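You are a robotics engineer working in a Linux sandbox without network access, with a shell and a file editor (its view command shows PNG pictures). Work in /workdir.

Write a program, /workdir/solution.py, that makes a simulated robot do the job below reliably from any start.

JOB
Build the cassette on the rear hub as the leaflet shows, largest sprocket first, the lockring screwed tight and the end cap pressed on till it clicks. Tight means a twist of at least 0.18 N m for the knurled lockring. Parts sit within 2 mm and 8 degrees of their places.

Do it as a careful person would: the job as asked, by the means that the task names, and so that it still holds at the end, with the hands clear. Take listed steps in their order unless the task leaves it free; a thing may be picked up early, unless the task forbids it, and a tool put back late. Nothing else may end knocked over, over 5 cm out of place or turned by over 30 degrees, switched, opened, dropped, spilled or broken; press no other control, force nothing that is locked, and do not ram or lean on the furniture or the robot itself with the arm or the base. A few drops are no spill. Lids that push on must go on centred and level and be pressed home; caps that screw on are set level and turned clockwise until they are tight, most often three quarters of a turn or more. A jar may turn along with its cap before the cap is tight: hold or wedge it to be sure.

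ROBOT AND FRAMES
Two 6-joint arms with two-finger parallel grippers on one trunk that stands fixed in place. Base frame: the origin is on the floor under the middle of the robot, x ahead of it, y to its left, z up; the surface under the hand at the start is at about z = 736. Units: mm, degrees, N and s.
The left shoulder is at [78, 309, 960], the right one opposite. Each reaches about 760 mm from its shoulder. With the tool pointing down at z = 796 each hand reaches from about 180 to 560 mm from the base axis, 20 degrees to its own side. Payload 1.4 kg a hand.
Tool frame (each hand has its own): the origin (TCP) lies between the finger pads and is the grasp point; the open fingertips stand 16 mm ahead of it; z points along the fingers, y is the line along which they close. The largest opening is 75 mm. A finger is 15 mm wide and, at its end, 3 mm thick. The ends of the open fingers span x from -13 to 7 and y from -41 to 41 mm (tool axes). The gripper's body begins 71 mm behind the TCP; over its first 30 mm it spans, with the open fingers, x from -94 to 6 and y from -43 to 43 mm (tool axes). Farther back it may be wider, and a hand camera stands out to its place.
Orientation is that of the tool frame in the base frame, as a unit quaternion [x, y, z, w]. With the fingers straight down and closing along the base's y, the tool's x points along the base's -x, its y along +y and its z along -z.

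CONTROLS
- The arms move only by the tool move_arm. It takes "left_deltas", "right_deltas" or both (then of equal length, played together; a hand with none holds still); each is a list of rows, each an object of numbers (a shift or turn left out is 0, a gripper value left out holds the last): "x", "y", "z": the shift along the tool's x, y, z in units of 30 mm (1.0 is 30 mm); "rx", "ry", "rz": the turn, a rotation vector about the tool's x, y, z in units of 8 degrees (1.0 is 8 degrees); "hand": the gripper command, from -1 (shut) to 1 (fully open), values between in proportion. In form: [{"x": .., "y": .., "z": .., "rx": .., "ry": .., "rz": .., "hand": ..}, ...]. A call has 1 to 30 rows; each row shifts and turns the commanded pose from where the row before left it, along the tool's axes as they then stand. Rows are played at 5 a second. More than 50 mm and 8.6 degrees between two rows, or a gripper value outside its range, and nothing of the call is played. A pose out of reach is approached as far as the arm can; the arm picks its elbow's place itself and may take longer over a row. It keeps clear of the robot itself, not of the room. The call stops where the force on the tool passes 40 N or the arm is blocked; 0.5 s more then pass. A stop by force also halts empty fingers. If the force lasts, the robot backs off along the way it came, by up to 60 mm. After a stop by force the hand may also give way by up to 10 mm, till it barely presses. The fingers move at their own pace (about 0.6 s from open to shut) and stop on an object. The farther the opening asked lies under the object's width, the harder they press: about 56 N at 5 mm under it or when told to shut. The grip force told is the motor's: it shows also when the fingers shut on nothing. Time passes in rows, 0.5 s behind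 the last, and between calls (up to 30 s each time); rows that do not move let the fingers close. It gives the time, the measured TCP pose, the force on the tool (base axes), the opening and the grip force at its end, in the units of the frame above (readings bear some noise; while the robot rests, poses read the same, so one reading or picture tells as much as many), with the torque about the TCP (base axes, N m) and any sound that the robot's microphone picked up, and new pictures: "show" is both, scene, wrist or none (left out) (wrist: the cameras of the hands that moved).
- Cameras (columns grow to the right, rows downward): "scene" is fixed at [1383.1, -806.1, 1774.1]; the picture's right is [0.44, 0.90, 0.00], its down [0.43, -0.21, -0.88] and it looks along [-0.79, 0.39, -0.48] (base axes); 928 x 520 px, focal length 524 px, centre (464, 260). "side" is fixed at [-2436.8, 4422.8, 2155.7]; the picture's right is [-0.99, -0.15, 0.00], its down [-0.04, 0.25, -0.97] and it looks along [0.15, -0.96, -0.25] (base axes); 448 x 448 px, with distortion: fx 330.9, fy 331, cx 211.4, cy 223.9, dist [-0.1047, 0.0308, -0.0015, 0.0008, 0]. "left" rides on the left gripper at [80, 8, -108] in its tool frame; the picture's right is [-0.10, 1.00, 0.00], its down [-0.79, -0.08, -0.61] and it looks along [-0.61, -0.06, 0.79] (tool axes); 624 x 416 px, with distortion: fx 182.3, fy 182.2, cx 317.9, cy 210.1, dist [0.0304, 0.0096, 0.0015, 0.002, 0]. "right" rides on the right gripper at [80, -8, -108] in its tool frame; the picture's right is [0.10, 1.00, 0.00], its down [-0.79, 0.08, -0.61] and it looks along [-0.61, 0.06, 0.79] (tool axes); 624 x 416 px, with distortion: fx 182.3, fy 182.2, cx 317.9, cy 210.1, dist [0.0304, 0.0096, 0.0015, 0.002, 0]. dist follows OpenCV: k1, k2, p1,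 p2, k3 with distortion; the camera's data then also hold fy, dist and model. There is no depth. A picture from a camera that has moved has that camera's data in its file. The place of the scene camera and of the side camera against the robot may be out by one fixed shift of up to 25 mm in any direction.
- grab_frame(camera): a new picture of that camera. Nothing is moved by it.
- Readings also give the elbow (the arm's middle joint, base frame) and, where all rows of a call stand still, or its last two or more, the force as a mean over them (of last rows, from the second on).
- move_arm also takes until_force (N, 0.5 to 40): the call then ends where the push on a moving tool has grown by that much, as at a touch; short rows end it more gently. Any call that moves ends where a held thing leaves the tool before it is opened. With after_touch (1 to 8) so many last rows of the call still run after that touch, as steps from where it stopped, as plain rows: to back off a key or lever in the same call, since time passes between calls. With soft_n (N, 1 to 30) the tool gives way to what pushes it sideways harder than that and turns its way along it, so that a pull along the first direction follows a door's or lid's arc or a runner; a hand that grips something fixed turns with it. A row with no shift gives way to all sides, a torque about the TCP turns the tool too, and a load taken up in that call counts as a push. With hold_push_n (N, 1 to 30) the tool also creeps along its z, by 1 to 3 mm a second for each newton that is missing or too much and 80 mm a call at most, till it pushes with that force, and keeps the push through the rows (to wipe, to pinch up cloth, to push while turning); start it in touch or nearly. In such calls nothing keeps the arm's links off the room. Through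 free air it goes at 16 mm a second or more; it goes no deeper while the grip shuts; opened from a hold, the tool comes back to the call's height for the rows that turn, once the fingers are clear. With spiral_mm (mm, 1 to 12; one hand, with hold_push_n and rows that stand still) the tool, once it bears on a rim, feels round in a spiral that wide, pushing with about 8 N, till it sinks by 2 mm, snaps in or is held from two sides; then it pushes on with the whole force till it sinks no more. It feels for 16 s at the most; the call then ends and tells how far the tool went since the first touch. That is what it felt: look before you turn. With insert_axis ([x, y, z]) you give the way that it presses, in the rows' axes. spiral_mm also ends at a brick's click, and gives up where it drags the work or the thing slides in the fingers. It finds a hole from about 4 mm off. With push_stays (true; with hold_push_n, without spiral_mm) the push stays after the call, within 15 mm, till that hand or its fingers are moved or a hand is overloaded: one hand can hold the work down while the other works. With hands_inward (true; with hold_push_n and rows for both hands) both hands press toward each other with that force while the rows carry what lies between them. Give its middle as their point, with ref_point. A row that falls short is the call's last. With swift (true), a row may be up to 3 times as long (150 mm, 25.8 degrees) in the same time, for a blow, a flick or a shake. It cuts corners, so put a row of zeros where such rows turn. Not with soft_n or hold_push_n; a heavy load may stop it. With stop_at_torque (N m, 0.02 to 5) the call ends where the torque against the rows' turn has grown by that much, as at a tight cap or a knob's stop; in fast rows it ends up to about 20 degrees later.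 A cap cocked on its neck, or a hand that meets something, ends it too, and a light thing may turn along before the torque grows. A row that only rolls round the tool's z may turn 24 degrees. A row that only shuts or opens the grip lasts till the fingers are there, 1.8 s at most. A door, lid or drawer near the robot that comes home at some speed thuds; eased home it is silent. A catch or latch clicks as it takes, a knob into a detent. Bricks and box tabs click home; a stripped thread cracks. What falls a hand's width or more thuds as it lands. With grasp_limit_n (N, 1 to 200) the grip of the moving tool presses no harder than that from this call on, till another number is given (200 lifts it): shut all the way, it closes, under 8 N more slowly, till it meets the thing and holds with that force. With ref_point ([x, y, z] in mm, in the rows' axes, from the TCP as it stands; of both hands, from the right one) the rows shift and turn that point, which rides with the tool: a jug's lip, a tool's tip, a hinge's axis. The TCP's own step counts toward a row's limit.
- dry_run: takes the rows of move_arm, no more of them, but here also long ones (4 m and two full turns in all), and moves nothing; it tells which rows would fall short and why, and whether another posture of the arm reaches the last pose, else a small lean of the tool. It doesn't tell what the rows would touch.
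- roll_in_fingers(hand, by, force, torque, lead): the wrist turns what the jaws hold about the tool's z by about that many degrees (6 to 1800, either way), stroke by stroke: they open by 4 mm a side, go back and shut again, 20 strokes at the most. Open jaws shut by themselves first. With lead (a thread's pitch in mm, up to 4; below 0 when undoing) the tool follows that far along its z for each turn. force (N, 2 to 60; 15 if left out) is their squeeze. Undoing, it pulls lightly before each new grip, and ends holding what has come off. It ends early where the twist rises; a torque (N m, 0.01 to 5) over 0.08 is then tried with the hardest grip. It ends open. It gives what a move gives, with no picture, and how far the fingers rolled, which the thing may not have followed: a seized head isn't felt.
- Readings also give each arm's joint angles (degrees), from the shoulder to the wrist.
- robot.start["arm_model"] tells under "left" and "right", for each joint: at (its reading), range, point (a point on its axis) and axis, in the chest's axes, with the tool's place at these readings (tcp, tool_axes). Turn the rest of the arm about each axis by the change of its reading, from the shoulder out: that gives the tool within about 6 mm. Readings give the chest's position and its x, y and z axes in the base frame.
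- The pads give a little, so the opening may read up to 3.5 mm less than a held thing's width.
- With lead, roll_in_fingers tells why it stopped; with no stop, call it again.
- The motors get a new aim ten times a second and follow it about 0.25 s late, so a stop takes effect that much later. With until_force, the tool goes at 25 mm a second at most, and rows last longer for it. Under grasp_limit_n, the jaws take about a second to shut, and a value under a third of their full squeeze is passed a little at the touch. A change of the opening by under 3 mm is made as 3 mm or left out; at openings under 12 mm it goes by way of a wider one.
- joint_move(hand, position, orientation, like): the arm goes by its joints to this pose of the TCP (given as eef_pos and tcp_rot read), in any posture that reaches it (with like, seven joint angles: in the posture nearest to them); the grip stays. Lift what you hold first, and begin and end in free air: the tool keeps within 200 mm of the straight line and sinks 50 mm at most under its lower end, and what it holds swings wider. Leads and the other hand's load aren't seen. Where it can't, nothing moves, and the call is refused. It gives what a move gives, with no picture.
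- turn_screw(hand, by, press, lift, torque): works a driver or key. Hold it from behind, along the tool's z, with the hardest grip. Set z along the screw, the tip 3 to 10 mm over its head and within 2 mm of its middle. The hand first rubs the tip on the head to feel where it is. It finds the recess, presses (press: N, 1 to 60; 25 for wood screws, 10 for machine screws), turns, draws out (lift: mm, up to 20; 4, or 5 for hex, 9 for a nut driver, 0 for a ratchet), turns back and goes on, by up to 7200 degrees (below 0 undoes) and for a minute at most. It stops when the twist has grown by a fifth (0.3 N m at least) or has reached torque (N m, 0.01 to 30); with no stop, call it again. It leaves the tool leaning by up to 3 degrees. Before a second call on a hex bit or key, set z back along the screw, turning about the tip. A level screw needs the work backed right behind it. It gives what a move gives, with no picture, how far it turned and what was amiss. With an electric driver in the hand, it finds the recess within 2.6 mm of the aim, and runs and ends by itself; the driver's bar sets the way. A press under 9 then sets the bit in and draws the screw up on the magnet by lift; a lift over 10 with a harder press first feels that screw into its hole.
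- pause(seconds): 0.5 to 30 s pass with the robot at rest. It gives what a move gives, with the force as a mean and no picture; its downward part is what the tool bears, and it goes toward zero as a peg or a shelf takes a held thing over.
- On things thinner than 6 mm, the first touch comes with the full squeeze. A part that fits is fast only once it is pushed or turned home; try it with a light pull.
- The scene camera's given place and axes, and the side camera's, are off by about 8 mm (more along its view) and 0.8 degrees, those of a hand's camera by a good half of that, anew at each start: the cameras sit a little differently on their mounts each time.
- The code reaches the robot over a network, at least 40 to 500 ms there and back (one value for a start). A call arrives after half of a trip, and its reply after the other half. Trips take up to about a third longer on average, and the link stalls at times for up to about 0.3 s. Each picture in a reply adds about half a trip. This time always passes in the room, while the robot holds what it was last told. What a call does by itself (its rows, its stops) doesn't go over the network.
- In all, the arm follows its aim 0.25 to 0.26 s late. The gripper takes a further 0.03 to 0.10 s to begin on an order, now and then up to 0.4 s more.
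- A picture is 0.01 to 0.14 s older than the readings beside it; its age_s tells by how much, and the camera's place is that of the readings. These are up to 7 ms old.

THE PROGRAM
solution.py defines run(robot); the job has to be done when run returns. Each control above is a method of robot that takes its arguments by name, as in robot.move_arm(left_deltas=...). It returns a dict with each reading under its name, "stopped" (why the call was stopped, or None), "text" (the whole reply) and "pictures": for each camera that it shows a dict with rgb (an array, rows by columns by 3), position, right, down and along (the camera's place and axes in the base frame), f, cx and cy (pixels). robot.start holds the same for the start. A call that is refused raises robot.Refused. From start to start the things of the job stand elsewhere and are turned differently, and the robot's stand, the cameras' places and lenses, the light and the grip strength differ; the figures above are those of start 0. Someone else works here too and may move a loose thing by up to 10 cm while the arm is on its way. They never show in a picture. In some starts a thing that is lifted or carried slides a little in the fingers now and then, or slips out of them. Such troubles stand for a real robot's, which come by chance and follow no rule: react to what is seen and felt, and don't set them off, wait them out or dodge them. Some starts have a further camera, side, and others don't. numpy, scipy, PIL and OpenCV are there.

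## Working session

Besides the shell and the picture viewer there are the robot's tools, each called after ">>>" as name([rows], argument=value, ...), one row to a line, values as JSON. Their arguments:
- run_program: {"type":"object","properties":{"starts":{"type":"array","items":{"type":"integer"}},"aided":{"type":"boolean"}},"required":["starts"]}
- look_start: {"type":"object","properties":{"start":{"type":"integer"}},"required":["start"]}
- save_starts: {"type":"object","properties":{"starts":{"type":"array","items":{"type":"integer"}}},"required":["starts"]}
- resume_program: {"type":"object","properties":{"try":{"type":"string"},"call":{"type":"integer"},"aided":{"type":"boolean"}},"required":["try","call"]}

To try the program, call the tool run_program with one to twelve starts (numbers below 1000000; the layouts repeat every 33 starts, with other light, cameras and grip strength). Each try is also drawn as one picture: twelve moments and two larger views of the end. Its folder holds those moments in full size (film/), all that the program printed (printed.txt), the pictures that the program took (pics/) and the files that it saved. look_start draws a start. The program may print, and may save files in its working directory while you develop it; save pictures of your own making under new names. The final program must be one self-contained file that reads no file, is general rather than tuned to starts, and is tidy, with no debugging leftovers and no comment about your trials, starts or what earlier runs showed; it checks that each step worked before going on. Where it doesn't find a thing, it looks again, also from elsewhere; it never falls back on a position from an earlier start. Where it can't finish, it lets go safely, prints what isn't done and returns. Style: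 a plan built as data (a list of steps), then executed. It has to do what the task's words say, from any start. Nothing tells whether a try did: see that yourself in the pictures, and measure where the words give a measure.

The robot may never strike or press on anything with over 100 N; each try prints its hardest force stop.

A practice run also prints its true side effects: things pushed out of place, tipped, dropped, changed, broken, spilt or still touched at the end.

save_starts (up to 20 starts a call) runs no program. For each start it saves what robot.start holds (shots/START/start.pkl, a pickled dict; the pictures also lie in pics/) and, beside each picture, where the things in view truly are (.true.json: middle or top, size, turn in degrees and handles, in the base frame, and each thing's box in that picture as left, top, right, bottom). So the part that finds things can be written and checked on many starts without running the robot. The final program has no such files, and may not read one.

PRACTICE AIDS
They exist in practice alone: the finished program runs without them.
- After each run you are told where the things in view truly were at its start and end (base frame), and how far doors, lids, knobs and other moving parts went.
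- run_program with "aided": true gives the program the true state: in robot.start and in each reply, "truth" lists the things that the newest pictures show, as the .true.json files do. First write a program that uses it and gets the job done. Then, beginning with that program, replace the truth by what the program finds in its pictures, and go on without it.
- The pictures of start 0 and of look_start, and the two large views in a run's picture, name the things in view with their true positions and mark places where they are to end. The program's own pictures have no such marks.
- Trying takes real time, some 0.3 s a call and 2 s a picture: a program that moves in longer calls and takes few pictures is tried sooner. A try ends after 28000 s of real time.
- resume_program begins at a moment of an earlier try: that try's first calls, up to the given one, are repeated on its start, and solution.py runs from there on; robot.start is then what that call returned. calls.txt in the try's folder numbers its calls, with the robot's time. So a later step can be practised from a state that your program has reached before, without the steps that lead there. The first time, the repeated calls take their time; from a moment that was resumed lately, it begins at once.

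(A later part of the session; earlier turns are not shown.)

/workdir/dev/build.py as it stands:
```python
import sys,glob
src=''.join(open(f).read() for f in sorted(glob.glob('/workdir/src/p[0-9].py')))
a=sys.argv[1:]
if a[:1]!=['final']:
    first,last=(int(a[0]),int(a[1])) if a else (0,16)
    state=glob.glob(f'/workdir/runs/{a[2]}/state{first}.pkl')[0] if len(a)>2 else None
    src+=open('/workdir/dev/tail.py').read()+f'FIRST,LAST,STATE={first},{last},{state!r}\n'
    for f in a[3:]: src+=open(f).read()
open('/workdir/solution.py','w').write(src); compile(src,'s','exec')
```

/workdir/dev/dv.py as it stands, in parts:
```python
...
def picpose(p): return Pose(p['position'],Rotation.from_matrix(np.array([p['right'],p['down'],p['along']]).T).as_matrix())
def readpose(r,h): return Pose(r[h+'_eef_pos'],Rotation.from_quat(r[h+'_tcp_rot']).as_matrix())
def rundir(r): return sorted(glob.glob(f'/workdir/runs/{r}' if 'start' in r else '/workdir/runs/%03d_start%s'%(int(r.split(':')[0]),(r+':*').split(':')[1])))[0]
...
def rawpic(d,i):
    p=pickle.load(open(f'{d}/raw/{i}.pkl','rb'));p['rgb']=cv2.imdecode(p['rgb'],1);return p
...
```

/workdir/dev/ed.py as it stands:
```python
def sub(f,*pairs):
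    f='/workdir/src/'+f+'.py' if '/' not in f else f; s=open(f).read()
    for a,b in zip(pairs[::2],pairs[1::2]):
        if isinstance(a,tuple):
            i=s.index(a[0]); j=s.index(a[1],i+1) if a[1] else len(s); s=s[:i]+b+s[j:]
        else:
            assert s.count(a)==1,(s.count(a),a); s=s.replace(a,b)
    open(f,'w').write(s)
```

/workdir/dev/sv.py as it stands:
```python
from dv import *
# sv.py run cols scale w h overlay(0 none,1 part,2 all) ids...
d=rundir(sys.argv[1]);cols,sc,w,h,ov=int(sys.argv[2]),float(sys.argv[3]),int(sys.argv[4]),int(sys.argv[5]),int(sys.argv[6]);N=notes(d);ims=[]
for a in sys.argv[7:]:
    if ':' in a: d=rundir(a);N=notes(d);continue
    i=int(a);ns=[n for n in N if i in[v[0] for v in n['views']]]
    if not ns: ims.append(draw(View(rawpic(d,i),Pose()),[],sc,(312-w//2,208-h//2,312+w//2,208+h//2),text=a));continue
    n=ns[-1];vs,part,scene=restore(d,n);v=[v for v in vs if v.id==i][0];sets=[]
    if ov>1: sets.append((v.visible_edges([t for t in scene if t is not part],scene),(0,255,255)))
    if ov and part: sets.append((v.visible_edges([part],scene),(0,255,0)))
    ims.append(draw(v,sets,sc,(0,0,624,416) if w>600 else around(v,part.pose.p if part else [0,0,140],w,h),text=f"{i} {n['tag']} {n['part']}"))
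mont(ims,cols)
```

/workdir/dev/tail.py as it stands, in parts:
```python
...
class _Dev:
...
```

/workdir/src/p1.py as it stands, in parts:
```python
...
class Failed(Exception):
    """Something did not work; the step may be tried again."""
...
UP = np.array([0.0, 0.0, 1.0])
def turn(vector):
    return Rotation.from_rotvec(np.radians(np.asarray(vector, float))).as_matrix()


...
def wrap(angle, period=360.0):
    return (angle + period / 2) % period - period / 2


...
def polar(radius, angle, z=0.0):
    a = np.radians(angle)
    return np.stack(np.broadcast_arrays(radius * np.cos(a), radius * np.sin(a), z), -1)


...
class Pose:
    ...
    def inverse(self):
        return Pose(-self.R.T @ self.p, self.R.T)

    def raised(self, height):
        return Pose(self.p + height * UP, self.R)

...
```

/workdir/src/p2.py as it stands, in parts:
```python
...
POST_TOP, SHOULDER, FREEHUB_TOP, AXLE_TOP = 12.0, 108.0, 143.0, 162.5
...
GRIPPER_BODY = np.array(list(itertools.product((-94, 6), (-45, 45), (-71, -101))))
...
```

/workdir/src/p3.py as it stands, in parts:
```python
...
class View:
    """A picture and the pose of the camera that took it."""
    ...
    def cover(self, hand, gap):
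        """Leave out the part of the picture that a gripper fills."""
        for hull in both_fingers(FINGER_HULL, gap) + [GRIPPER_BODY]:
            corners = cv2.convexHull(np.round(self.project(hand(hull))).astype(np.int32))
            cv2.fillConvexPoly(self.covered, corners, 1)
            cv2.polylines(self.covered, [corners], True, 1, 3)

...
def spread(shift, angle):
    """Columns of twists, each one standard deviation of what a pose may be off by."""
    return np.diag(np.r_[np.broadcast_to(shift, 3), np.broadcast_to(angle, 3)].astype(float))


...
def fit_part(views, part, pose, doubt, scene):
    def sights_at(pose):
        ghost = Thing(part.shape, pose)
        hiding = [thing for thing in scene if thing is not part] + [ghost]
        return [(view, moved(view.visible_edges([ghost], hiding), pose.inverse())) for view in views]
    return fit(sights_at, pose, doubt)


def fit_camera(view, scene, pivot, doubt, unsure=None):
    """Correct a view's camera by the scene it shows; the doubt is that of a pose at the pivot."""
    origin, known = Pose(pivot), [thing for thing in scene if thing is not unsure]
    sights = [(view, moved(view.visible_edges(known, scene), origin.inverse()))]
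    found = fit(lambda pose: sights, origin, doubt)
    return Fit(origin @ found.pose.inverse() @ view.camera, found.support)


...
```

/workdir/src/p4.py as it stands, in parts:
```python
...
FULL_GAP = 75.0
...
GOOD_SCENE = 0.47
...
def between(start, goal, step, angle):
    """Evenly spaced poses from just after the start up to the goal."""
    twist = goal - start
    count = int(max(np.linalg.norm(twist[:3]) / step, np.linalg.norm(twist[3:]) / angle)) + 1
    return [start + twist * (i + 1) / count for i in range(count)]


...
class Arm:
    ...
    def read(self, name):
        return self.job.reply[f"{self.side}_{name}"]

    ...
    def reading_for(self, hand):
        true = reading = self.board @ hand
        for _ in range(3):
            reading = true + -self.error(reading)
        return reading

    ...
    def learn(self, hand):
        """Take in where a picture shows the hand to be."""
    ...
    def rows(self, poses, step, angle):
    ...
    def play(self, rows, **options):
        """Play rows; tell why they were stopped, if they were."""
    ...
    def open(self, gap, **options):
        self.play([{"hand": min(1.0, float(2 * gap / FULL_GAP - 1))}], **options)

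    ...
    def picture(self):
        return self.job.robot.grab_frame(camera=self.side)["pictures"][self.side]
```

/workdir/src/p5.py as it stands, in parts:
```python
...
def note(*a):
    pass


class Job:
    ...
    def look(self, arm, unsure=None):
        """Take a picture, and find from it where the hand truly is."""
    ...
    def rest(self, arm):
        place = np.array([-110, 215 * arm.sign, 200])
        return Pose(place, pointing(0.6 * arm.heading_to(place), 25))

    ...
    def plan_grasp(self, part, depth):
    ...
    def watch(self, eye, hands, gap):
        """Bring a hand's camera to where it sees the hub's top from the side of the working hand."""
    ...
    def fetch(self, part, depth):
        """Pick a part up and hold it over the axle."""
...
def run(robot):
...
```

```bash
cd /workdir && sed -n '1,75p' runs/013*/log.txt | cut -c1-190; cat runs/013*/printed.txt | tail -20
```

```text
   c889 t698 l 1r  p[403.3 252.5 964.3] F[-2.2 0.5 -1.3] M[0.05, -0.01, -0.01] g58.5/0  
look left #0 0.61 [-1.1 0.7 -0.7 -0.2 -0.3 0.1]
   c891 t700 r 4r  p[366.2 -169.4 955.8] F[2.8 2.4 1.6] M[0.01, -0.01, -0.03] g20.1/0  
look right #1 0.54 [-0.7 1.6 -2.2 0.2 -0.5 0.1]
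grasp lockring right tilt 30 headings 30.00 42.86
   c893 t702 r 7r  p[466.6 -86.1 841.9] F[-4.5 -2.2 0.2] M[-0.08, 0.03, -0.06] g49.0/0  
look right #2 0.63 [1.8 -3.2 2.6 -0.2 0.2 -0.4]
onpost lockring (#2) 0.65 [-0.2 0.5 0.0 0.0 0.0 0.0]
   c895 t704 r 3r  p[470.3 -78.5 800.3] F[1.1 0.0 0.2] M[-0.04, 0.02, 0.01] g49.0/0  
look right #3 0.65 [0.6 0.1 -0.1 -0.1 0.1 0.0]
   c897 t704 r 1r  p[469.7 -78.7 799.3] F[-4.0 -2.2 0.8] M[-0.03, -0.03, -0.01] g49.0/0  
   c898 t705 r 1r  p[469.9 -79.0 799.8] F[2.2 0.0 0.2] M[-0.02, 0.01, -0.02] g49.0/0  
   c899 t706 r 1r  p[469.0 -79.9 798.9] F[2.6 1.7 -1.0] M[-0.01, 0.03, 0.0] g49.0/0  
   c900 t707 r 1r  p[469.0 -80.9 799.6] F[3.5 1.3 -1.8] M[0.0, 0.0, -0.04] g49.0/0  
   c901 t708 r 1r  p[469.1 -80.1 800.6] F[1.9 0.6 -2.8] M[0.03, -0.03, 0.03] g49.0/0  
   c902 t709 r 3r  p[468.0 -81.3 792.7] F[-1.4 -0.2 2.0] M[-0.04, 0.07, -0.01] g49.0/0  
   c903 t710 r 1r  p[467.6 -80.9 791.2] F[-2.2 -1.3 2.1] M[-0.02, 0.0, 0.01] g49.0/0  
   c904 t710 r 1r  p[469.1 -80.3 791.9] F[-3.2 -1.4 0.4] M[-0.01, 0.01, -0.03] g49.0/0  
   c905 t711 r 1r  p[468.7 -80.4 790.7] F[-2.1 -1.1 0.9] M[0.01, -0.01, 0.0] g49.0/0  
look right #4 0.65 [-0.4 0.6 -0.1 0.0 -0.2 0.1]
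   c907 t713 r 1r  p[468.9 -80.8 790.4] F[-3.0 -1.5 2.3] M[0.0, 0.02, -0.04] g37.2/52  
closed 37.20 39.00 52.20 [-0.2 0.0 -0.4 0.0 -0.3 0.1]
   c908 t714 r 3r  p[469.9 -79.9 832.5] F[0.8 0.6 -3.1] M[0.04, -0.03, 0.02] g37.2/52  
watch 224.34 (50,240,42,10)
   c909 t715 l 4r  p[468.7 173.1 925.9] F[-4.5 1.7 -1.0] M[0.01, -0.05, -0.04] g20.5/0  
   c910 t719 r 13r  p[491.4 31.3 966.4] F[-5.4 -5.4 -2.3] M[0.04, -0.05, -0.01] g37.2/52  
look right #5 0.57 [0.1 0.9 -1.6 -0.5 0.2 -0.2]
look left #6 0.62 [1.0 -1.2 1.5 0.1 0.1 -0.1]
held lockring (#5,#6) 0.69 0.69 [2.2 1.3 187.3 -0.7 0.0] 0.00 slip [0.3 0.1 -0.6 0.1 0.3 -0.0]
   c913 t720 r 2r  p[486.9 29.7 948.0] F[5.1 3.5 4.3] M[-0.07, 0.02, -0.04] g37.2/52  
   c914 t721 r 1r  p[487.3 29.4 947.9] F[3.7 3.5 3.8] M[-0.05, 0.03, -0.06] g37.2/52  
   c915 t722 r 1r  p[488.1 29.2 948.3] F[-2.4 -0.6 -2.3] M[0.01, -0.03, -0.07] g37.2/52  
   c916 t722 r 1r  p[488.9 30.3 950.9] F[0.1 -0.2 -0.1] M[0.03, -0.03, 0.0] g37.2/52  
   c917 t723 r 1r  p[488.6 31.0 949.6] F[-6.6 -4.0 -3.2] M[0.09, -0.01, 0.0] g37.2/52  
   c918 t724 r 1r  p[488.8 30.2 948.0] F[4.2 2.8 0.9] M[0.0, -0.01, -0.02] g37.2/52  
   c919 t724 r 1r  p[489.8 30.7 949.7] F[-3.8 -2.2 -1.5] M[0.0, -0.03, -0.02] g37.2/52  
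   c920 t725 r 1r  p[489.4 31.0 949.8] F[-0.6 -0.4 -0.4] M[0.04, -0.03, 0.0] g37.2/52  
   c921 t726 r 1r  p[489.0 29.8 948.5] F[2.7 1.6 1.5] M[0.01, 0.03, -0.01] g37.2/52  
look right #7 0.56 [-1.8 1.8 -0.7 -0.1 0.1 0.3]
look left #8 0.62 [0.2 0.1 0.0 0.0 0.0 0.0]
held lockring (#7,#8) 0.69 0.68 [-2.5 1.6 168.8 -0.3 0.4] 0.00 slip [0.1 0.3 -0.2 -0.0 0.2 0.0]
   c924 t727 r 1r  p[490.7 29.7 950.3] F[-3.7 -2.9 -1.5] M[-0.01, -0.02, 0.01] g37.2/52  
   c925 t728 r 1r  p[490.6 28.0 947.0] F[6.5 4.6 1.4] M[0.02, 0.08, -0.03] g37.2/52  
   c926 t729 r 1r  p[490.9 27.2 947.3] F[4.2 4.6 1.1] M[-0.02, 0.02, -0.01] g37.2/52  
   c927 t730 r 1r  p[491.1 27.8 948.5] F[-0.5 -0.5 -2.0] M[0.02, 0.01, -0.03] g37.2/52  
look right #9 0.56 [-0.3 0.1 -0.5 -0.1 0.1 0.1]
look left #10 0.63 [-0.2 0.0 -0.0 -0.0 -0.0 -0.0]
held lockring (#9,#10) 0.68 0.69 [-0.4 -0.1 168.4 -0.3 0.1] 0.00 slip [-0.0 0.0 0.0 0.0 0.2 -0.0]
   c930 t732 r 4r  p[490.3 27.8 943.2] F[5.4 3.6 0.2] M[-0.02, 0.02, 0.0] g37.2/52  
look right #11 0.55 [0.5 -0.1 0.2 0.2 -0.1 -0.1]
look left #12 0.62 [0.0 -0.0 -0.0 0.0 0.0 0.0]
held lockring (#11,#12) 0.71 0.71 [-0.6 -0.6 163.3 -0.1 0.1] 0.00 slip [0.2 -0.3 -0.1 -0.0 0.0 0.0]
   c933 t733 r 4r {'until_force': 15} p[490.2 28.7 930.2] F[7.1 5.6 -0.1] M[-0.04, 0.02, 0.03] g37.2/52  
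look right #13 0.55 [0.4 -0.9 -0.3 -0.2 0.2 0.0]
look left #14 0.63 [-0.1 -0.1 -0.0 0.0 -0.1 -0.0]
held lockring (#13,#14) 0.73 0.73 [-0.3 -0.5 149.6 0.1 -0.1] 0.00 slip [-0.1 -0.1 0.5 0.0 -0.3 0.0]
watch 224.33 (50,240,42,10)
   c936 t734 l 1r  p[465.7 175.9 922.6] F[-5.8 1.0 -2.2] M[-0.02, -0.03, -0.03] g20.5/0  
   c937 t737 r 8r  p[492.4 26.9 935.1] F[-6.1 -4.2 -2.0] M[0.0, -0.01, -0.05] g37.2/52  
   c938 t737 r 1r  p[492.4 27.1 934.8] F[-2.3 -0.6 -0.1] M[-0.02, 0.01, -0.01] g37.2/52  
   c939 t738 r 1r  p[492.8 26.8 931.8] F[-6.6 -3.2 -0.2] M[-0.01, 0.0, -0.03] g37.2/52  
   c940 t739 r 1r  p[491.7 27.9 927.6] F[7.9 3.8 0.9] M[0.0, 0.35, -0.05] g37.2/52  
   c941 t740 r 1r  p[491.7 27.8 927.7] F[1.4 0.9 -3.0] M[0.02, 0.33, 0.01] g37.2/52  
   c942 t741 r 1r  p[492.5 27.4 931.9] F[7.8 4.0 0.8] M[-0.07, 0.01, 0.0] g37.2/52  
   c943 t741 r 1r  p[491.3 27.6 929.8] F[6.4 3.9 1.8] M[-0.03, 0.05, 0.03] g37.2/52  
   c944 t742 r 1r  p[492.1 28.0 934.1] F[-6.6 -3.9 -3.1] M[0.01, -0.01, 0.0] g37.2/52  
   c945 t743 r 1r  p[492.2 27.1 931.1] F[1.7 2.2 1.1] M[-0.03, 0.03, 0.0] g37.2/52  
   c946 t745 r 6r  p[491.5 27.8 926.8] F[1.1 0.4 -0.3] M[0.02, 0.11, 0.04] g37.2/52  
   c947 t748 r 16r {'stop_at_torque': 0.3} p[490.1 31.2 926.8] F[-4.8 -5.5 -1.0] M[-0.22, -0.06, 0.08] g37.2/52  
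look right #15 0.55 [0.7 0.0 1.0 0.3 -0.1 0.0]
look left #16 0.61 [-0.5 -1.0 -0.8 -0.0 -0.3 -0.2]
held lockring (#15,#16) 0.67 0.67 [0.7 -0.1 146.6 -0.1 0.1] -0.00 slip [-0.1 -0.1 0.6 0.0 0.2 -0.0]
stroke 0 None (-0.22,-0.06,0.08) ((eleven,(493.00,30.00,902.00),144.00,0),(knurle,(493.00,30.00,909.00),-33.00,0))
   c950 t750 r 1r  p[490.2 31.1 927.3] F[0.6 -0.2 -0.3] M[0.02, -0.01, 0.0] g49.0/0  
   c951 t754 r 13r  p[492.7 28.8 927.3] F[-6.9 -4.2 -2.8] M[0.0, -0.04, -0.02] g49.0/0  
```

```bash
cd /workdir/dev && OMP_NUM_THREADS=1 python sv.py 13:1 4 3 130 110 0 10 11 14 15 64 65 108 109 && nproc && free -g | head -2
```

```text
2
               total        used        free      shared  buff/cache   available
Mem:               3           0           3           0           0           3
```

View /workdir/v/a.png

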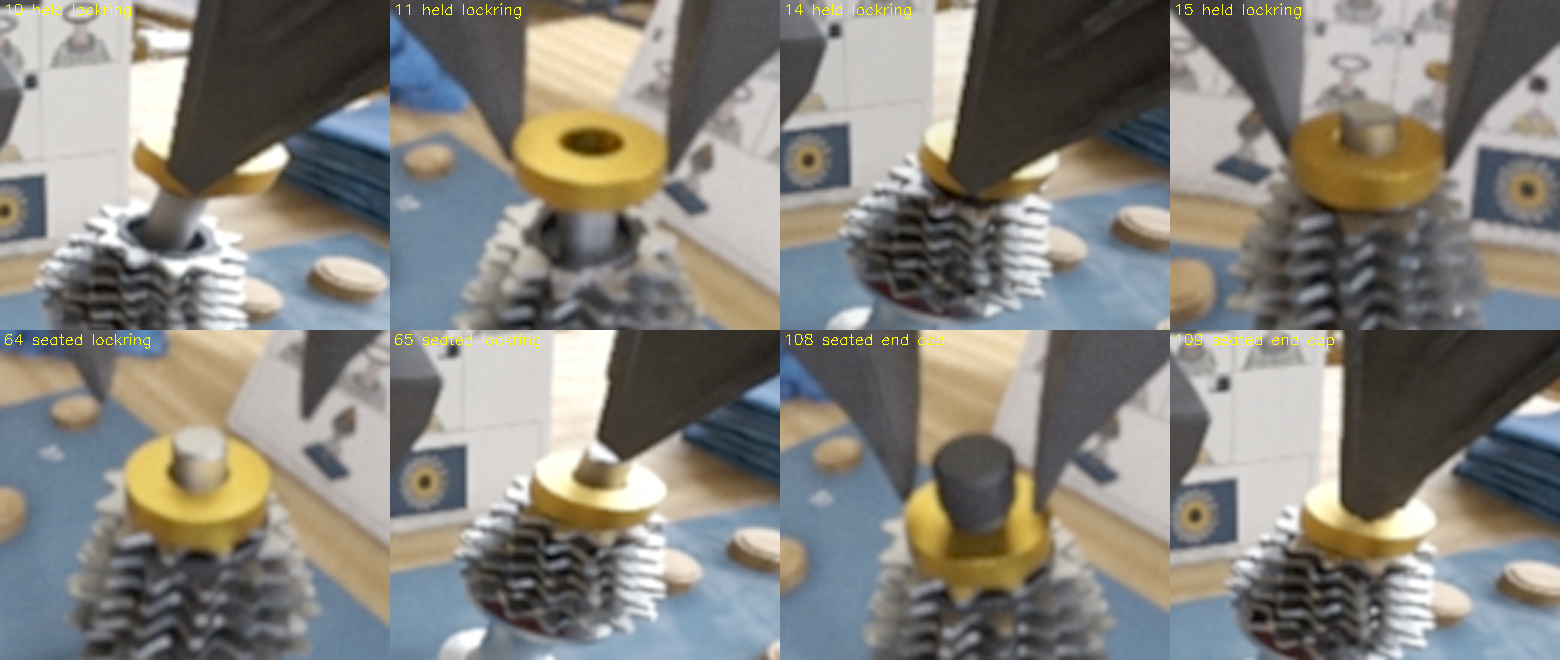

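```bash
cd /workdir/dev && grep -n -m1 -B12 -A14 "right #9 " ../runs/011_start3/log.txt | cut -c1-200; cat > t7.py <<'E'
from dv import *
d=rundir('11:3')
for i in range(4,16):
    p=rawpic(d,i); print(i,p['cam'],p['position'],p.get('age_s'),picpose(p)(np.array([0,0,0])), [k for k in p if k not in('rgb',)] if i==4 else '')
s=pickle.load(open('/workdir/shots/3/start.pkl','rb'));print(s.keys())
m=readpose(s,'right').inverse()@picpose(s['pictures']['right'])
for i in range(4,16):
    p=rawpic(d,i)
    if p['cam']=='right': print(i,(picpose(p)@m.inverse()).p)
E
OMP_NUM_THREADS=1 python t7.py
```

```text
15-look right #7 0.69 [0.9 -1.3 0.6 0.0 -0.0 -0.2]
16-   c15 t14 r 1r  p[446.8 -60.6 791.8] F[1.9 0.4 0.7] M[0.0, 0.04, 0.04] g51.1/0  
17-   c16 t15 r 1r  p[446.8 -60.6 791.8] F[0.5 0.5 1.0] M[-0.02, 0.05, 0.0] g51.1/0  
18-   c17 t16 r 1r  p[445.8 -60.3 791.7] F[4.1 2.6 -1.6] M[-0.05, 0.04, -0.02] g51.1/0  
19-   c18 t18 r 4r  p[446.3 -60.1 778.9] F[-2.7 -2.0 1.8] M[0.0, 0.04, -0.04] g51.1/0  
20-look right #8 0.69 [0.1 -0.7 0.1 0.0 -0.1 0.0]
21-   c20 t19 r 1r  p[447.6 -59.1 780.0] F[-0.4 -1.0 1.2] M[-0.01, 0.03, -0.01] g39.6/56  
22-closed 39.60 41.00 56.20 [1.8 -0.0 0.9 0.0 -0.1 -0.0]
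23-   c21 t20 r 3r  p[444.4 -59.8 821.2] F[1.0 0.9 -2.0] M[0.01, -0.04, -0.01] g39.6/56  
24-watch 224.21 (50,240,42,10)
25-   c22 t22 l 4r  p[389.1 267.2 902.2] F[-4.0 0.3 -1.0] M[-0.01, -0.02, -0.07] g20.5/0  
26-   c23 t25 r 12r  p[433.8 137.7 955.6] F[-4.0 -5.5 -3.2] M[0.0, -0.06, -0.04] g39.6/56  
27:look right #9 0.74 [-5.5 -2.2 -14.4 -1.8 1.4 -0.1]
28-look left #10 0.73 [-0.1 0.2 1.2 0.2 0.1 0.1]
29-held thick spacer (#9,#10) 0.55 0.59 [-2.4 -3.7 175.3 -1.6 1.5] 0.00 slip [0.7 -0.7 -3.1 -0.2 1.0 0.1]
30-   c26 t27 r 2r  p[430.7 137.9 924.2] F[3.4 3.9 1.9] M[-0.05, 0.03, 0.0] g39.6/56  
31-   c27 t28 r 1r  p[432.0 139.4 923.2] F[-0.5 -1.9 -1.0] M[-0.06, -0.04, -0.01] g39.6/56  
32-   c28 t29 r 1r  p[434.2 140.1 925.2] F[6.0 7.1 0.6] M[-0.06, 0.02, -0.03] g39.6/56  
33-   c29 t30 r 1r  p[433.6 140.4 924.7] F[0.1 -0.8 -1.2] M[-0.05, -0.03, 0.0] g39.6/56  
34-   c30 t30 r 1r  p[435.6 143.4 930.1] F[-4.6 -4.9 -0.9] M[0.02, -0.05, 0.03] g39.6/56  
35-   c31 t31 r 1r  p[435.7 141.8 927.3] F[1.6 0.9 1.4] M[0.03, 0.0, 0.05] g39.6/56  
36-   c32 t32 r 1r  p[433.9 140.9 923.4] F[-3.4 -3.8 -1.7] M[0.03, -0.05, 0.01] g39.6/56  
37-   c33 t33 r 1r  p[435.7 142.0 928.1] F[-1.5 -2.1 -0.2] M[0.01, 0.01, -0.01] g39.6/56  
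38-   c34 t34 r 1r  p[434.2 140.4 923.9] F[3.9 4.2 0.6] M[0.0, 0.02, 0.06] g39.6/56  
39-look right #11 0.63 [1.6 2.8 7.9 1.5 -1.1 0.1]
40-look left #12 0.74 [-0.1 0.0 -0.1 0.0 -0.1 -0.0]
41-held thick spacer (#11,#12) 0.60 0.69 [3.9 5.5 149.3 3.3 -2.1] 0.00 slip [-2.6 -0.0 4.2 -0.5 -2.3 0.3]
4 left [ 186.8  320.9 1014.4] 0.129 [ 186.8  320.9 1014.4] ['position', 'right', 'down', 'along', 'f', 'cx', 'cy', 'fy', 'dist', 'model', 'age_s', 'id', 'cam']
5 right [ 259.6 -148.6 1013. ] 0.128 [ 259.6 -148.6 1013. ] 
6 right [ 335.3 -119.4  872.3] 0.11 [ 335.3 -119.4  872.3] 
7 right [ 335.8 -117.5  839.8] 0.116 [ 335.8 -117.5  839.8] 
8 right [ 334.2 -117.6  826.6] 0.115 [ 334.2 -117.6  826.6] 
9 right [ 348.7   42.  1000.2] 0.134 [ 348.7   42.  1000.2] 
10 left [292.3 275.5 995.4] 0.13 [292.3 275.5 995.4] 
11 right [350.6  42.8 964.8] 0.111 [350.6  42.8 964.8] 
12 left [292.3 275.5 995.4] 0.124 [292.3 275.5 995.4] 
13 right [348.7  40.9 967.1] 0.11 [348.7  40.9 967.1] 
14 left [292.3 275.5 995.4] 0.133 [292.3 275.5 995.4] 
15 right [349.8  39.  965.8] 0.13 [349.8  39.  965.8] 
dict_keys(['stopped', 'text', 'time', 'left_eef_pos', 'left_tcp_rot', 'left_ft_force', 'left_moment', 'left_finger_gap', 'left_grip_force', 'left_joint angles', 'left_elbow', 'right_eef_pos', 'right_tcp_rot', 'right_ft_force', 'right_moment', 'right_finger_gap', 'right_grip_force', 'right_joint angles', 'right_elbow', 'chest position', 'chest axes', 'pictures', 'arm_model'])
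5 [369.4  -98.54 953.24]
6 [448.47 -63.57 825.31]
7 [448.72 -61.14 792.84]
8 [446.49 -60.17 779.43]
9 [432.66 136.76 954.31]
11 [434.17 140.3  924.26]
13 [431.19 134.76 916.92]
15 [430.53 135.75 918.29]
```

```bash
cd /workdir/dev && cat > t7.py <<'E'
from dv import *
import re
for st in (1,2,3,12):
    d=rundir('11:%d'%st);s=pickle.load(open('/workdir/shots/%d/start.pkl'%st,'rb'))
    m={h:readpose(s,h).inverse()@picpose(s['pictures'][h]) for h in('left','right')}
    last={};rows=[];lastarm=None
    for l in open(d+'/log.txt'):
        g=re.match(r'   c\d+ t\d+ (\w) (\d+)r .*?p\[(.*?)\]',l)
        if g: last[g[1]]=(int(g[2]),np.array(g[3].split(),float));lastarm=g[1]
        g=re.match(r'look (\w+) #(\d+) \S+ \[(.*?)\]',l)
        if g and g[1][0]==lastarm:
            p=pickle.load(open(f'{d}/raw/{g[2]}.pkl','rb'));dp=(picpose(p)@m[g[1]].inverse()).p-last[lastarm][1]
            rows.append((last[lastarm][0],np.linalg.norm(dp),np.linalg.norm(np.array(g[3].split(),float)[:3])))
    r=np.array(rows)
    print(st,p['age_s'])
    for lo,hi in((1,1),(2,3),(4,6),(7,30)):
        k=(r[:,0]>=lo)&(r[:,0]<=hi);print('  rows',lo,hi,k.sum(),'moved pct50/90/max',np.percentile(r[k,1],[50,90,100]),'resid',np.percentile(r[k,2],[50,90,100]))
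E
OMP_NUM_THREADS=1 python t7.py; cat x_id.py | head -40
```

```text
1 0.12
  rows 1 1 67 moved pct50/90/max [0.31 0.55 1.68] resid [ 0.72  1.9  10.97]
  rows 2 3 32 moved pct50/90/max [0.36 0.63 1.03] resid [1.02 1.99 4.52]
  rows 4 6 20 moved pct50/90/max [0.29 0.46 0.56] resid [0.64 1.55 2.01]
  rows 7 30 35 moved pct50/90/max [0.41 0.92 1.32] resid [ 1.87  3.69 12.3 ]
2 0.024
  rows 1 1 57 moved pct50/90/max [0.44 0.67 0.9 ] resid [0.76 1.31 2.28]
  rows 2 3 32 moved pct50/90/max [0.44 0.86 1.14] resid [0.96 1.79 2.55]
  rows 4 6 20 moved pct50/90/max [0.44 0.7  0.9 ] resid [0.78 1.53 2.7 ]
  rows 7 30 35 moved pct50/90/max [0.43 0.74 0.88] resid [1.03 2.39 2.96]
3 0.128
  rows 1 1 55 moved pct50/90/max [0.35 0.61 1.76] resid [0.81 1.83 8.53]
  rows 2 3 36 moved pct50/90/max [0.35 0.71 2.19] resid [0.87 1.45 2.64]
  rows 4 6 18 moved pct50/90/max [0.37 0.65 0.8 ] resid [ 0.71  2.39 15.45]
  rows 7 30 32 moved pct50/90/max [0.43 0.85 1.96] resid [ 1.74  3.55 15.57]
12 0.055
  rows 1 1 55 moved pct50/90/max [0.32 0.54 1.3 ] resid [0.86 2.05 2.58]
  rows 2 3 31 moved pct50/90/max [0.48 0.9  1.46] resid [0.77 1.17 1.44]
  rows 4 6 22 moved pct50/90/max [0.35 0.51 0.63] resid [ 0.72  4.81 12.65]
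  rows 7 30 33 moved pct50/90/max [0.43 0.66 0.82] resid [1.58 3.54 4.91]

def run(robot):
    rng=np.random.default_rng(1);job=Job(robot);D=[]
    for arm,p,hd,t in ((job.arms[0],(500,60,960),-28,30),(job.arms[1],(420,-250,830),10,20)):
        cmd=arm.reading
        def go(goal,n,z=0,kind=''):
            nonlocal cmd
            rows=[];tw=goal-cmd;last=cmd
            for i in range(n):
                pose=cmd+tw*(i+1)/n;rows.append(dict(zip(("x","y","z","rx","ry","rz"),((last.inverse()@pose-Pose())/[30,30,30,8,8,8]).tolist())));last=pose
            arm.play(rows+[{'x':0}]*z);cmd=goal
            D.append((arm.side,kind,n,z,tw,arm.reading-cmd,arm.read('ft_force'),arm.read('moment'),arm.read('joint angles'),job.reply['time'],posture(arm.side,cmd)[1]))
        home=Pose(p,pointing(hd,t));go(home,14)
        for kind,N,sg,n,z in (('a',60,.7,1,0),('tiny',25,.08,1,0),('z',40,.7,1,3),('slow',40,1.,6,0),('big',30,8,3,0),('bigslow',30,4,12,0)):
            for i in range(N): go(home+np.r_[rng.normal(0,sg,3),0,0,0],n,z,kind)
    _pk.dump(D,open('id.pkl','wb'))
```

```bash
cd /workdir/dev && cat > t7.py <<'E'
from dv import *
import re
for st in (1,2,3,12):
    d=rundir('11:%d'%st);s=pickle.load(open('/workdir/shots/%d/start.pkl'%st,'rb'))
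    m={h:readpose(s,h).inverse()@picpose(s['pictures'][h]) for h in('left','right')}
    last={};rows=[];lastarm=None
    for l in open(d+'/log.txt'):
        g=re.match(r'   c\d+ t\d+ (\w) (\d+)r .*?p\[(.*?)\]',l)
        if g: last[g[1]]=(int(g[2]),np.array(g[3].split(),float));lastarm=g[1]
        g=re.match(r'look (\w+) #(\d+) \S+ \[(.*?)\]',l)
        if g:
            p=pickle.load(open(f'{d}/raw/{g[2]}.pkl','rb'));dp=(picpose(p)@m[g[1]].inverse()).p-last[g[1][0]][1]
            if np.linalg.norm(np.array(g[3].split(),float)[:3])>5 or np.linalg.norm(dp)>1.5: print(st,l.strip(),last[g[1][0]],dp,g[1][0]==lastarm)
E
OMP_NUM_THREADS=1 python t7.py
```

```text
1 look right #155 0.60 [-1.2 -0.1 -2.1 -0.1 -0.0 -0.1] (1, array([489.3,  28.3, 919.3])) [0.5  0.95 1.29] True
1 look left #165 0.57 [-3.8 2.9 -3.5 0.3 0.9 0.2] (12, array([587.9, 134.6, 834. ])) [-0.45 -0.21  0.26] True
1 look left #167 0.69 [-0.4 -1.1 -1.3 -0.1 0.1 -0.1] (1, array([591.4, 130.8, 787.8])) [ 0.87 -0.54  1.14] True
1 look left #239 0.61 [-6.4 1.5 -10.4 1.2 1.9 0.0] (11, array([498.9,  20.4, 965.4])) [-1.12  0.3  -0.58] True
1 look left #241 0.62 [6.4 -1.4 8.8 -0.8 -1.5 0.0] (1, array([498.9,  22. , 933. ])) [-0.02  0.16  0.14] True
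3 look right #5 0.69 [13.6 -7.2 -1.4 -2.3 0.2 -0.1] (5, array([369.5, -98.6, 953.3])) [-0.1   0.06 -0.06] True
3 look right #9 0.74 [-5.5 -2.2 -14.4 -1.8 1.4 -0.1] (12, array([433.8, 137.7, 955.6])) [-1.14 -0.94 -1.29] True
3 look right #11 0.63 [1.6 2.8 7.9 1.5 -1.1 0.1] (1, array([434.2, 140.4, 923.9])) [-0.03 -0.1   0.36] True
3 look right #23 0.75 [-1.9 1.6 0.9 0.0 -0.1 0.0] (2, array([434.5, 133.7, 958.5])) [0.06 1.02 1.94] True
3 look right #159 0.69 [0.2 -1.7 1.1 0.5 -0.0 -0.2] (4, array([444.2,  -4.3, 981.3])) [0.26 1.07 1.33] False
3 look right #161 0.68 [0.1 -0.1 0.2 -0.0 0.0 0.0] (4, array([444.2,  -4.3, 981.3])) [0.26 1.08 1.33] False
3 look right #163 0.68 [0.1 0.0 -0.0 -0.0 0.0 -0.0] (4, array([444.2,  -4.3, 981.3])) [0.26 1.08 1.33] False
3 look right #165 0.68 [-0.0 -0.0 -0.1 0.0 -0.0 0.0] (4, array([444.2,  -4.3, 981.3])) [0.26 1.08 1.33] False
3 look right #167 0.68 [-0.0 -0.0 0.0 -0.0 -0.0 -0.0] (4, array([444.2,  -4.3, 981.3])) [0.26 1.08 1.33] False
3 look right #177 0.67 [0.3 -1.3 -1.2 -0.3 -0.1 -0.3] (1, array([430.7, 134.4, 916.9])) [ 0.47 -1.24 -1.17] True
12 look left #4 0.74 [4.9 -1.3 -1.0 -1.0 -0.3 -0.3] (5, array([313.2, 357.1, 958.7])) [-0.18  0.44 -0.01] True
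12 look right #5 0.63 [11.2 -5.6 -1.8 -1.6 0.1 -0.1] (5, array([360. , -87.7, 946.3])) [-0.08 -0.11  0.02] True
12 look right #6 0.66 [-3.3 -4.6 1.4 -0.4 -0.2 -0.1] (6, array([438.1, -57.7, 815.9])) [ 0.33 -0.39  0.03] True
12 look right #196 0.60 [0.9 -0.9 0.9 0.4 -0.1 0.0] (4, array([441.3,   3.2, 966.8])) [1.79 1.19 1.54] False
12 look right #198 0.59 [0.1 -0.1 -0.1 0.0 0.0 0.0] (4, array([441.3,   3.2, 966.8])) [1.79 1.29 1.54] False
12 look right #200 0.59 [0.1 -0.1 -0.1 0.0 0.0 0.0] (4, array([441.3,   3.2, 966.8])) [1.79 1.29 1.54] False
12 look right #202 0.59 [0.0 -0.1 0.0 0.0 0.0 0.0] (4, array([441.3,   3.2, 966.8])) [1.79 1.29 1.54] False
12 look right #204 0.59 [-0.1 0.1 0.0 -0.0 -0.0 -0.0] (4, array([441.3,   3.2, 966.8])) [1.79 1.29 1.54] False
12 look right #206 0.60 [-0.1 0.2 0.1 -0.0 -0.0 -0.0] (4, array([441.3,   3.2, 966.8])) [1.79 1.29 1.54] False
```

```bash
cd /workdir && cp -r src src_v1 && cd dev && cat > e2.py <<'E'
from ed import sub
sub('p4',
'''                      [-20, 22, -86, 34], [-68, 22, -86, 34], [-44, 0, -130, 38],
                      [-44, 0, -175, 52], [-44, 0, -240, 55]])''',
'''                      [-20, 22, -86, 34], [-68, 22, -86, 34], [-44, 0, -130, 38],
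                      [-44, 0, -175, 52], [-44, 0, -240, 55], [35, 0, -120, 25], [87, 0, -117, 32]])''',
'Centres and radii of balls that hold the gripper and wrist, fingertips apart.','Centres and radii of balls that hold the gripper, wrist and camera, fingertips apart.',
'''    stands (x, y, z, yaw) and of each joint's offset; what is left over is the slack.
''','''    stands (x, y, z, yaw) and of each joint's offset; what is left over is the slack.
    The arm also rests a little off its aim; the trim makes up for that.
''',
'''        self.mount = None
''','''        self.aim, self.trim, self.mount = self.reading, np.zeros(6), None
''',
('    def rows(self','    def picture'),
'''    def play(self, path, gap=None, **options):
        """Lead the aim along a path; tell why it was stopped, if it was."""
        for first in range(0, len(path), 30):
            rows = []
            for pose in path[first:first + 30]:
                twist = (self.aim.inverse() @ pose - Pose()) / [30, 30, 30, 8, 8, 8]
                rows.append(dict(zip(("x", "y", "z", "rx", "ry", "rz"), twist.tolist())))
                self.aim = pose
            if gap is not None:
                rows[0]["hand"] = min(1.0, float(2 * gap / FULL_GAP - 1))
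            reply = self.job.reply = self.job.robot.move_arm(**{f"{self.side}_deltas": rows}, **options)
            if reply["stopped"]:
                self.aim = self.reading
                break
        return reply["stopped"]

    def push(self, *poses, step=35, angle=7, **options):
        """Go through poses of the hand, where something may hold it back."""
        path = [self.aim]
        for pose in poses:
            path += between(path[-1], self.reading_for(pose) + self.trim, step, angle)
        last = path[-1] - path[-2]
        if np.linalg.norm(last[:3]) > 6:
            path[-1:] = [path[-2] + share * last for share in (0.6, 0.9, 1)]
        return self.play(path[1:], **options)

    def move(self, *poses, **options):
        """Go through poses of the hand in free air."""
        stopped = self.push(*poses, **options)
        if stopped:
            raise Failed(stopped)
        self.trim += 0.5 * (self.aim - self.reading - self.trim)

    def settle(self, goal, within, tries=8):
        """Edge toward a pose; the joints stick and slip, so that takes several steps."""
        for _ in range(tries):
            off = goal - self.hand
            if np.linalg.norm(off[:3] / within) < 1 and np.linalg.norm(off[3:]) < 0.8:
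                break
            self.move(goal)

    def open(self, gap):
        self.play([self.aim], gap)

''')
sub('p5',
('Grasp = namedtuple','def note'),
'''class Grasp:
    """A hand's hold on a part.  The grip is the part's pose in the tool frame."""

    def __init__(self, arm, part, grip, width, yaw):
        self.arm, self.part, self.grip, self.width, self.yaw = arm, part, grip, width, yaw
        self.planned = grip

    def at_hub(self, height, turned=0.0):
        """The hand's pose that holds the part level on the hub's axis."""
        return Pose(height * UP, turn((self.yaw + turned) * UP)) @ self.grip.inverse()

    @property
    def holds(self):
        return -5 < self.arm.gap - self.width < 1


''',
('    def look(self','    # ---- planning'),
'''    def look(self, arm, unsure=None):
        """Take a picture, and find from it where the hand truly is."""
        other = self.other(arm)
        for limit in (4, np.inf):
            hand = arm.hand
            view = View(arm.picture(), hand @ arm.mount)
            view.cover(hand, arm.gap)
            if (view.camera.inverse()(other.hand(GRIPPER_BODY))[:, 2] > 0).any():
                view.cover(other.hand, other.gap)
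            for widen in (1.3, 3, 6):
                view.camera = hand @ arm.mount
                view.camera, support = fit_camera(view, self.scene, hand.p, widen * arm.doubt(), unsure)
                if support > GOOD_SCENE:
                    break
            seen = view.camera @ arm.mount.inverse()
            note("look", arm.side, view, support, seen - hand)
            if support > GOOD_SCENE and np.linalg.norm(seen.p - hand.p) < limit:
                arm.learn(seen)
                return view
            self.reply = self.robot.pause(seconds=0.5)
        raise Failed("the board is not where it was")

    def find_in_hand(self, grasp):
        """Look where a held part is; it may have slid or swung between the pads."""
        arm, part = grasp.arm, grasp.part
        if not grasp.holds:
            raise Failed(f"the {part.name} slipped out of the fingers")
        part.pose = arm.hand @ grasp.grip
        views = [self.look(eye, part) for eye in (arm, self.other(arm))]
        expected, (x, y, z) = arm.hand @ grasp.grip, arm.hand.R.T
        flat, still = part.height < 5, np.zeros(3)
        doubt = spread(0.3, (0.15 * flat, 0.15 * flat, 0.4 * bool(part.teeth)))
        sliding = np.c_[2 * doubt, np.r_[2 * x, still], np.r_[2 * z, still], np.r_[still, 6 * flat * y]]
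        firm, slid = (fit_part(views, part, expected, d, self.scene) for d in (doubt, sliding))
        surprise = 0.025 + 0.01 * np.linalg.norm(slid.pose.p - expected.p)
        part.pose, support = slid if slid.support > firm.support + surprise else firm
        note("held", part, views, firm.support, slid.support, (part.pose - Pose(R=turn(part.pose.yaw * UP)))[:5],
             wrap(part.pose.yaw - 30, 60) * bool(part.teeth), "slip", arm.hand.inverse() @ part.pose - grasp.grip)
        grasp.grip = arm.hand.inverse() @ part.pose

    def height_on_hub(self, part, expected):
        """Look how high a part sits on the hub."""
        part.pose = Pose(expected * UP, turn(part.pose.yaw * UP))
        views = [self.look(arm, part) for arm in self.arms]
        found = fit_part(views, part, part.pose, spread((0.3, 0.3, 2), (0.3, 0.3, bool(part.teeth))), self.scene)
        note("seated", part, views, found.support, found.pose - part.pose)
        return found.pose.p[2]

''',
'return Grasp(arm, hold.inverse(), width, yaw)','return Grasp(arm, part, hold.inverse(), width, yaw)',
('    def fetch(self','def run('),
'''    def fetch(self, part, depth):
        """Pick a part up and hold it over the axle."""
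        grasp = self.plan_grasp(part, depth)
        arm, gap = grasp.arm, grasp.width + 10
        arm.move(self.rest(arm), (part.pose @ grasp.grip.inverse()).raised(45), gap=gap)
        view = self.look(arm)
        found = fit_part([view], part, part.pose, spread((1, 1, 0), (0, 0, 2 * bool(part.teeth))), self.scene)
        moved_by = found.pose - part.pose
        part.pose = found.pose
        note("onpost", part, [view], found.support, moved_by)
        pick = part.pose @ grasp.grip.inverse()
        above = pick.raised(depth + 6)
        arm.move(above, step=15)
        self.look(arm)
        arm.settle(above, (0.7, 0.7, 1.5))
        arm.move(pick, step=4)
        for _ in range(4):
            arm.settle(pick, 0.6)
            self.look(arm)
            if np.linalg.norm(pick.p - arm.hand.p) < 0.4 + depth / 10:
                break
        arm.open(0)
        self.look(arm)
        note("closed", arm.gap, grasp.width, arm.read("grip_force"), arm.hand - pick)
        grasp.grip = arm.hand.inverse() @ part.pose
        grasp.grip.p[1] = grasp.planned.p[1]
        arm.move(pick.raised(8), pick.raised(45))
        over = grasp.at_hub(AXLE_TOP + 22)
        self.watch(self.other(arm), [over, over.raised(-35), over.raised(-70)], gap)
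        arm.move(self.rest(arm), over)
        return grasp

    def thread(self, grasp, mouth, release):
        """Bring a held part over the shaft that it meets at the height mouth, and down to release."""
        arm, part, low = grasp.arm, grasp.part, max(release, mouth - 4)
        self.find_in_hand(grasp)
        for attempt in range(4):
            arm.move(grasp.at_hub(mouth + 4), step=15)
            for _ in range(4):
                arm.settle(grasp.at_hub(mouth + 3), (0.4, 0.4, 1.5))
                self.find_in_hand(grasp)
                if np.hypot(*part.pose.p[:2]) < 0.7 and abs(wrap(part.pose.yaw - grasp.yaw)) < 1:
                    break
            arm.push(grasp.at_hub(low - 0.5), step=1.5)
            for _ in range(3):
                self.find_in_hand(grasp)
                threaded = part.pose.p[2] < max(mouth - 2, release + 0.6) and np.hypot(*part.pose.p[:2]) < 1
                if threaded:
                    break
                middle = grasp.at_hub(low - 0.5)
                note("wiggle")
                arm.push(*[middle + np.r_[polar(1.2, a), 0, 0, 2 * np.sin(np.radians(1.5 * a))]
                           for a in range(0, 720, 60)], middle)
            if threaded:
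                break
        if release < low:
            arm.push(grasp.at_hub(release), step=4, until_force=15)
            self.find_in_hand(grasp)

    def let_go(self, grasp):
        arm = grasp.arm
        arm.open(grasp.width + 10)
        arm.move(arm.hand.raised(AXLE_TOP + 22 - grasp.part.pose.p[2]))

    def stack(self, part):
        depth = np.clip(FREEHUB_TOP - self.top + part.height / 2 - 2.5, 3.5, 7)
        grasp = self.fetch(part, depth)
        self.thread(grasp, FREEHUB_TOP, self.top + max(0, depth - part.height / 2 - 3 * bool(part.teeth)))
        self.let_go(grasp)
        part.pose = Pose(self.top * UP, turn(grasp.yaw * UP))
        self.height_on_hub(part, self.top)
        self.top += part.height
        grasp.arm.move(self.rest(grasp.arm))

    def screw_on(self, part):
        pass

    def press_on(self, part):
        pass


''')
E
python e2.py && cat > x_l.py <<'E'

def tr(*names): return [(t['name'][:6], t['centre'], t['yaw'], t['tilt']) for t in _Dev.truth if any(n in t['name'] for n in names)]
def screw_on(self, part):
    self.top = 143.45
    grasp = self.fetch(part, 3.5)
    arm, gap = grasp.arm, grasp.width + 10
    self.thread(grasp, AXLE_TOP + 5, self.top + 7.5)
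    self.watch(self.other(arm), [grasp.at_hub(147, y) for y in (0, -40, -20, 20, 40)], gap)
    arm.push(*[grasp.at_hub(self.top + 7.5, y) for y in range(5, 46, 5)])
    arm.push(grasp.at_hub(self.top + 2, 45), step=1.5)
    for k in range(14):
        stop = arm.push(*[grasp.at_hub(self.top + 1.5, y) for y in range(40, -46, -5)], stop_at_torque=0.3)
        if stop: break
        arm.push(grasp.at_hub(self.top + 3, -45), gap=gap)
        grasp.grip = grasp.planned
        arm.move(*[grasp.at_hub(self.top + 3, y) for y in range(-45, 46, 6)])
        part.pose = Pose(self.height_on_hub(part, part.pose.p[2] if k else 147) * UP)
        note('stroke', k, part.pose.p[2], tr('lock', 'eleven'))
        arm.settle(grasp.at_hub(self.top + 2.7, 45), (1, 1, 0.7))
        arm.open(0)
    note('stop', tr('lock'), arm.read('moment'))
    y = wrap((arm.hand @ grasp.grip).yaw - grasp.yaw)
    for i in range(16):
        y -= 3
        arm.push(grasp.at_hub(self.top + 2, y))
        self.look(arm)
        note('more', y, wrap((arm.hand @ grasp.grip).yaw - grasp.yaw), arm.read('moment'), tr('lock', 'eleven'))
        if abs(arm.read('moment')[2]) > 1.3: break
    arm.push(grasp.at_hub(self.top + 3, wrap((arm.hand @ grasp.grip).yaw - grasp.yaw)))
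    self.let_go(grasp)
    self.height_on_hub(part, self.top)
    note('done', tr('lock', 'eleven'), list(self.reply))
    self.top += part.height
def press_on(self, part):
    grasp = self.fetch(part, 6)
    arm = grasp.arm
    self.thread(grasp, AXLE_TOP, AXLE_TOP - 6)
    note('cap', tr('cap'))
    for i in range(12):
        goal = grasp.at_hub(self.top - 3 * i)
        stop = arm.push(goal, step=2)
        arm.trim += 0.5 * (goal - arm.hand) * [0, 0, 0, 1, 1, 1]
        self.find_in_hand(grasp)
        note('press', stop, arm.read('ft_force'), tr('cap'))
        if stop or arm.read('ft_force')[2] > 33 or 'click' in self.reply['text']: break
    note(self.reply['text'], list(self.reply))
    arm.push(grasp.at_hub(self.top), step=8)
    self.let_go(grasp)
    self.height_on_hub(part, self.top)
    note('done', tr('lock', 'cap'))
Job.screw_on = screw_on; Job.press_on = press_on
E
python build.py 14 16 011_start1 x_l.py
```

```text
(no output)
```

>>> resume_program(try="011_start1", call=888, aided=true)

```text
start 1: the program crashed; ended at 954 s after 231 calls; force stops 0; side effects: cassette lockring is still touched; picture: runs/014_start1/film.png
truly, at the start (base frame, mm): thick spacer middle [464.0, -163.0, 774.0], turned -96.0 degrees; seventeen tooth sprocket middle [612.0, 310.0, 773.0], turned -65.0 degrees; thin spacer middle [377.0, -74.0, 774.0], turned -96.0 degrees; sixteen tooth sprocket middle [421.0, 328.0, 773.0], turned -88.0 degrees; thin spacer middle [370.0, -154.0, 774.0], turned -96.0 degrees; fifteen tooth sprocket middle [508.0, 230.0, 773.0], turned -111.0 degrees; thin spacer middle [362.0, -234.0, 774.0], turned -96.0 degrees; fourteen tooth sprocket middle [404.0, 149.0, 773.0], turned -134.0 degrees; thin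 spacer middle [456.0, -243.0, 774.0], turned -96.0 degrees; thirteen tooth sprocket middle [595.0, 131.0, 773.0], turned -157.0 degrees; thin spacer middle [551.0, -252.0, 774.0], turned -96.0 degrees; twelve tooth sprocket middle [517.0, 319.0, 773.0], turned -180.0 degrees; thin spacer middle [559.0, -172.0, 774.0], turned -96.0 degrees; eleven tooth sprocket middle [412.0, 239.0, 773.0], turned 157.0 degrees; knurled lockring middle [472.0, -83.0, 775.0], turned -6.0 degrees; axle end cap middle [566.0, -92.0, 775.0], turned -6.0 degrees
truly, at the end (base frame, mm): seventeen tooth sprocket middle [488.0, 27.0, 873.0], turned -106.0 degrees; sixteen tooth sprocket middle [488.0, 27.0, 878.0], turned -107.0 degrees; thin spacer middle [488.0, 27.0, 900.0], turned -94.0 degrees; fifteen tooth sprocket middle [488.0, 27.0, 883.0], turned -166.0 degrees; fourteen tooth sprocket middle [488.0, 27.0, 888.0], turned -166.0 degrees; thin spacer middle [488.0, 27.0, 895.0], turned -73.0 degrees; thirteen tooth sprocket middle [488.0, 27.0, 893.0], turned -167.0 degrees; twelve tooth sprocket middle [488.0, 27.0, 897.0], turned 133.0 degrees; eleven tooth sprocket middle [488.0, 27.0, 902.0], turned 135.0 degrees; knurled lockring middle [488.0, 27.0, 906.0], turned -46.0 degrees; axle end cap middle [566.0, -92.0, 775.0], turned -6.0 degrees; freehub stand middle [488.0, 27.0, 841.0], turned -106.0 degrees; cassette kit board middle [483.0, 31.0, 772.0], turned -96.0 degrees; cassette leaflet middle [787.0, 17.0, 881.0], turned -98.0 degrees; blue t-shirt middle [722.0, 508.0, 780.0], its own corners (two of the hem, then the upper outer ends) [[644.0, 509.0, 750.0], [717.0, 512.0, 750.0], [763.0, 403.0, 749.0], [676.0, 589.0, 749.0]], the middle of its top edge [804.0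, 476.0, 753.0], 20% lying open
Traceback (most recent call last):
  File "solution.py", line 1010, in run
    _run(_Robot(robot))
    ~~~~^^^^^^^^^^^^^^^
  File "solution.py", line 930, in run
    getattr(job, step.action)(job.parts[step.part])
    ~~~~~~~~~~~~~~~~~~~~~~~~~^^^^^^^^^^^^^^^^^^^^^^
  File "solution.py", line 1037, in screw_on
    self.look(arm)
    ~~~~~~~~~^^^^^
  File "solution.py", line 744, in look
    raise Failed("the board is not where it was")
<run_path>.Failed: the board is not where it was
```

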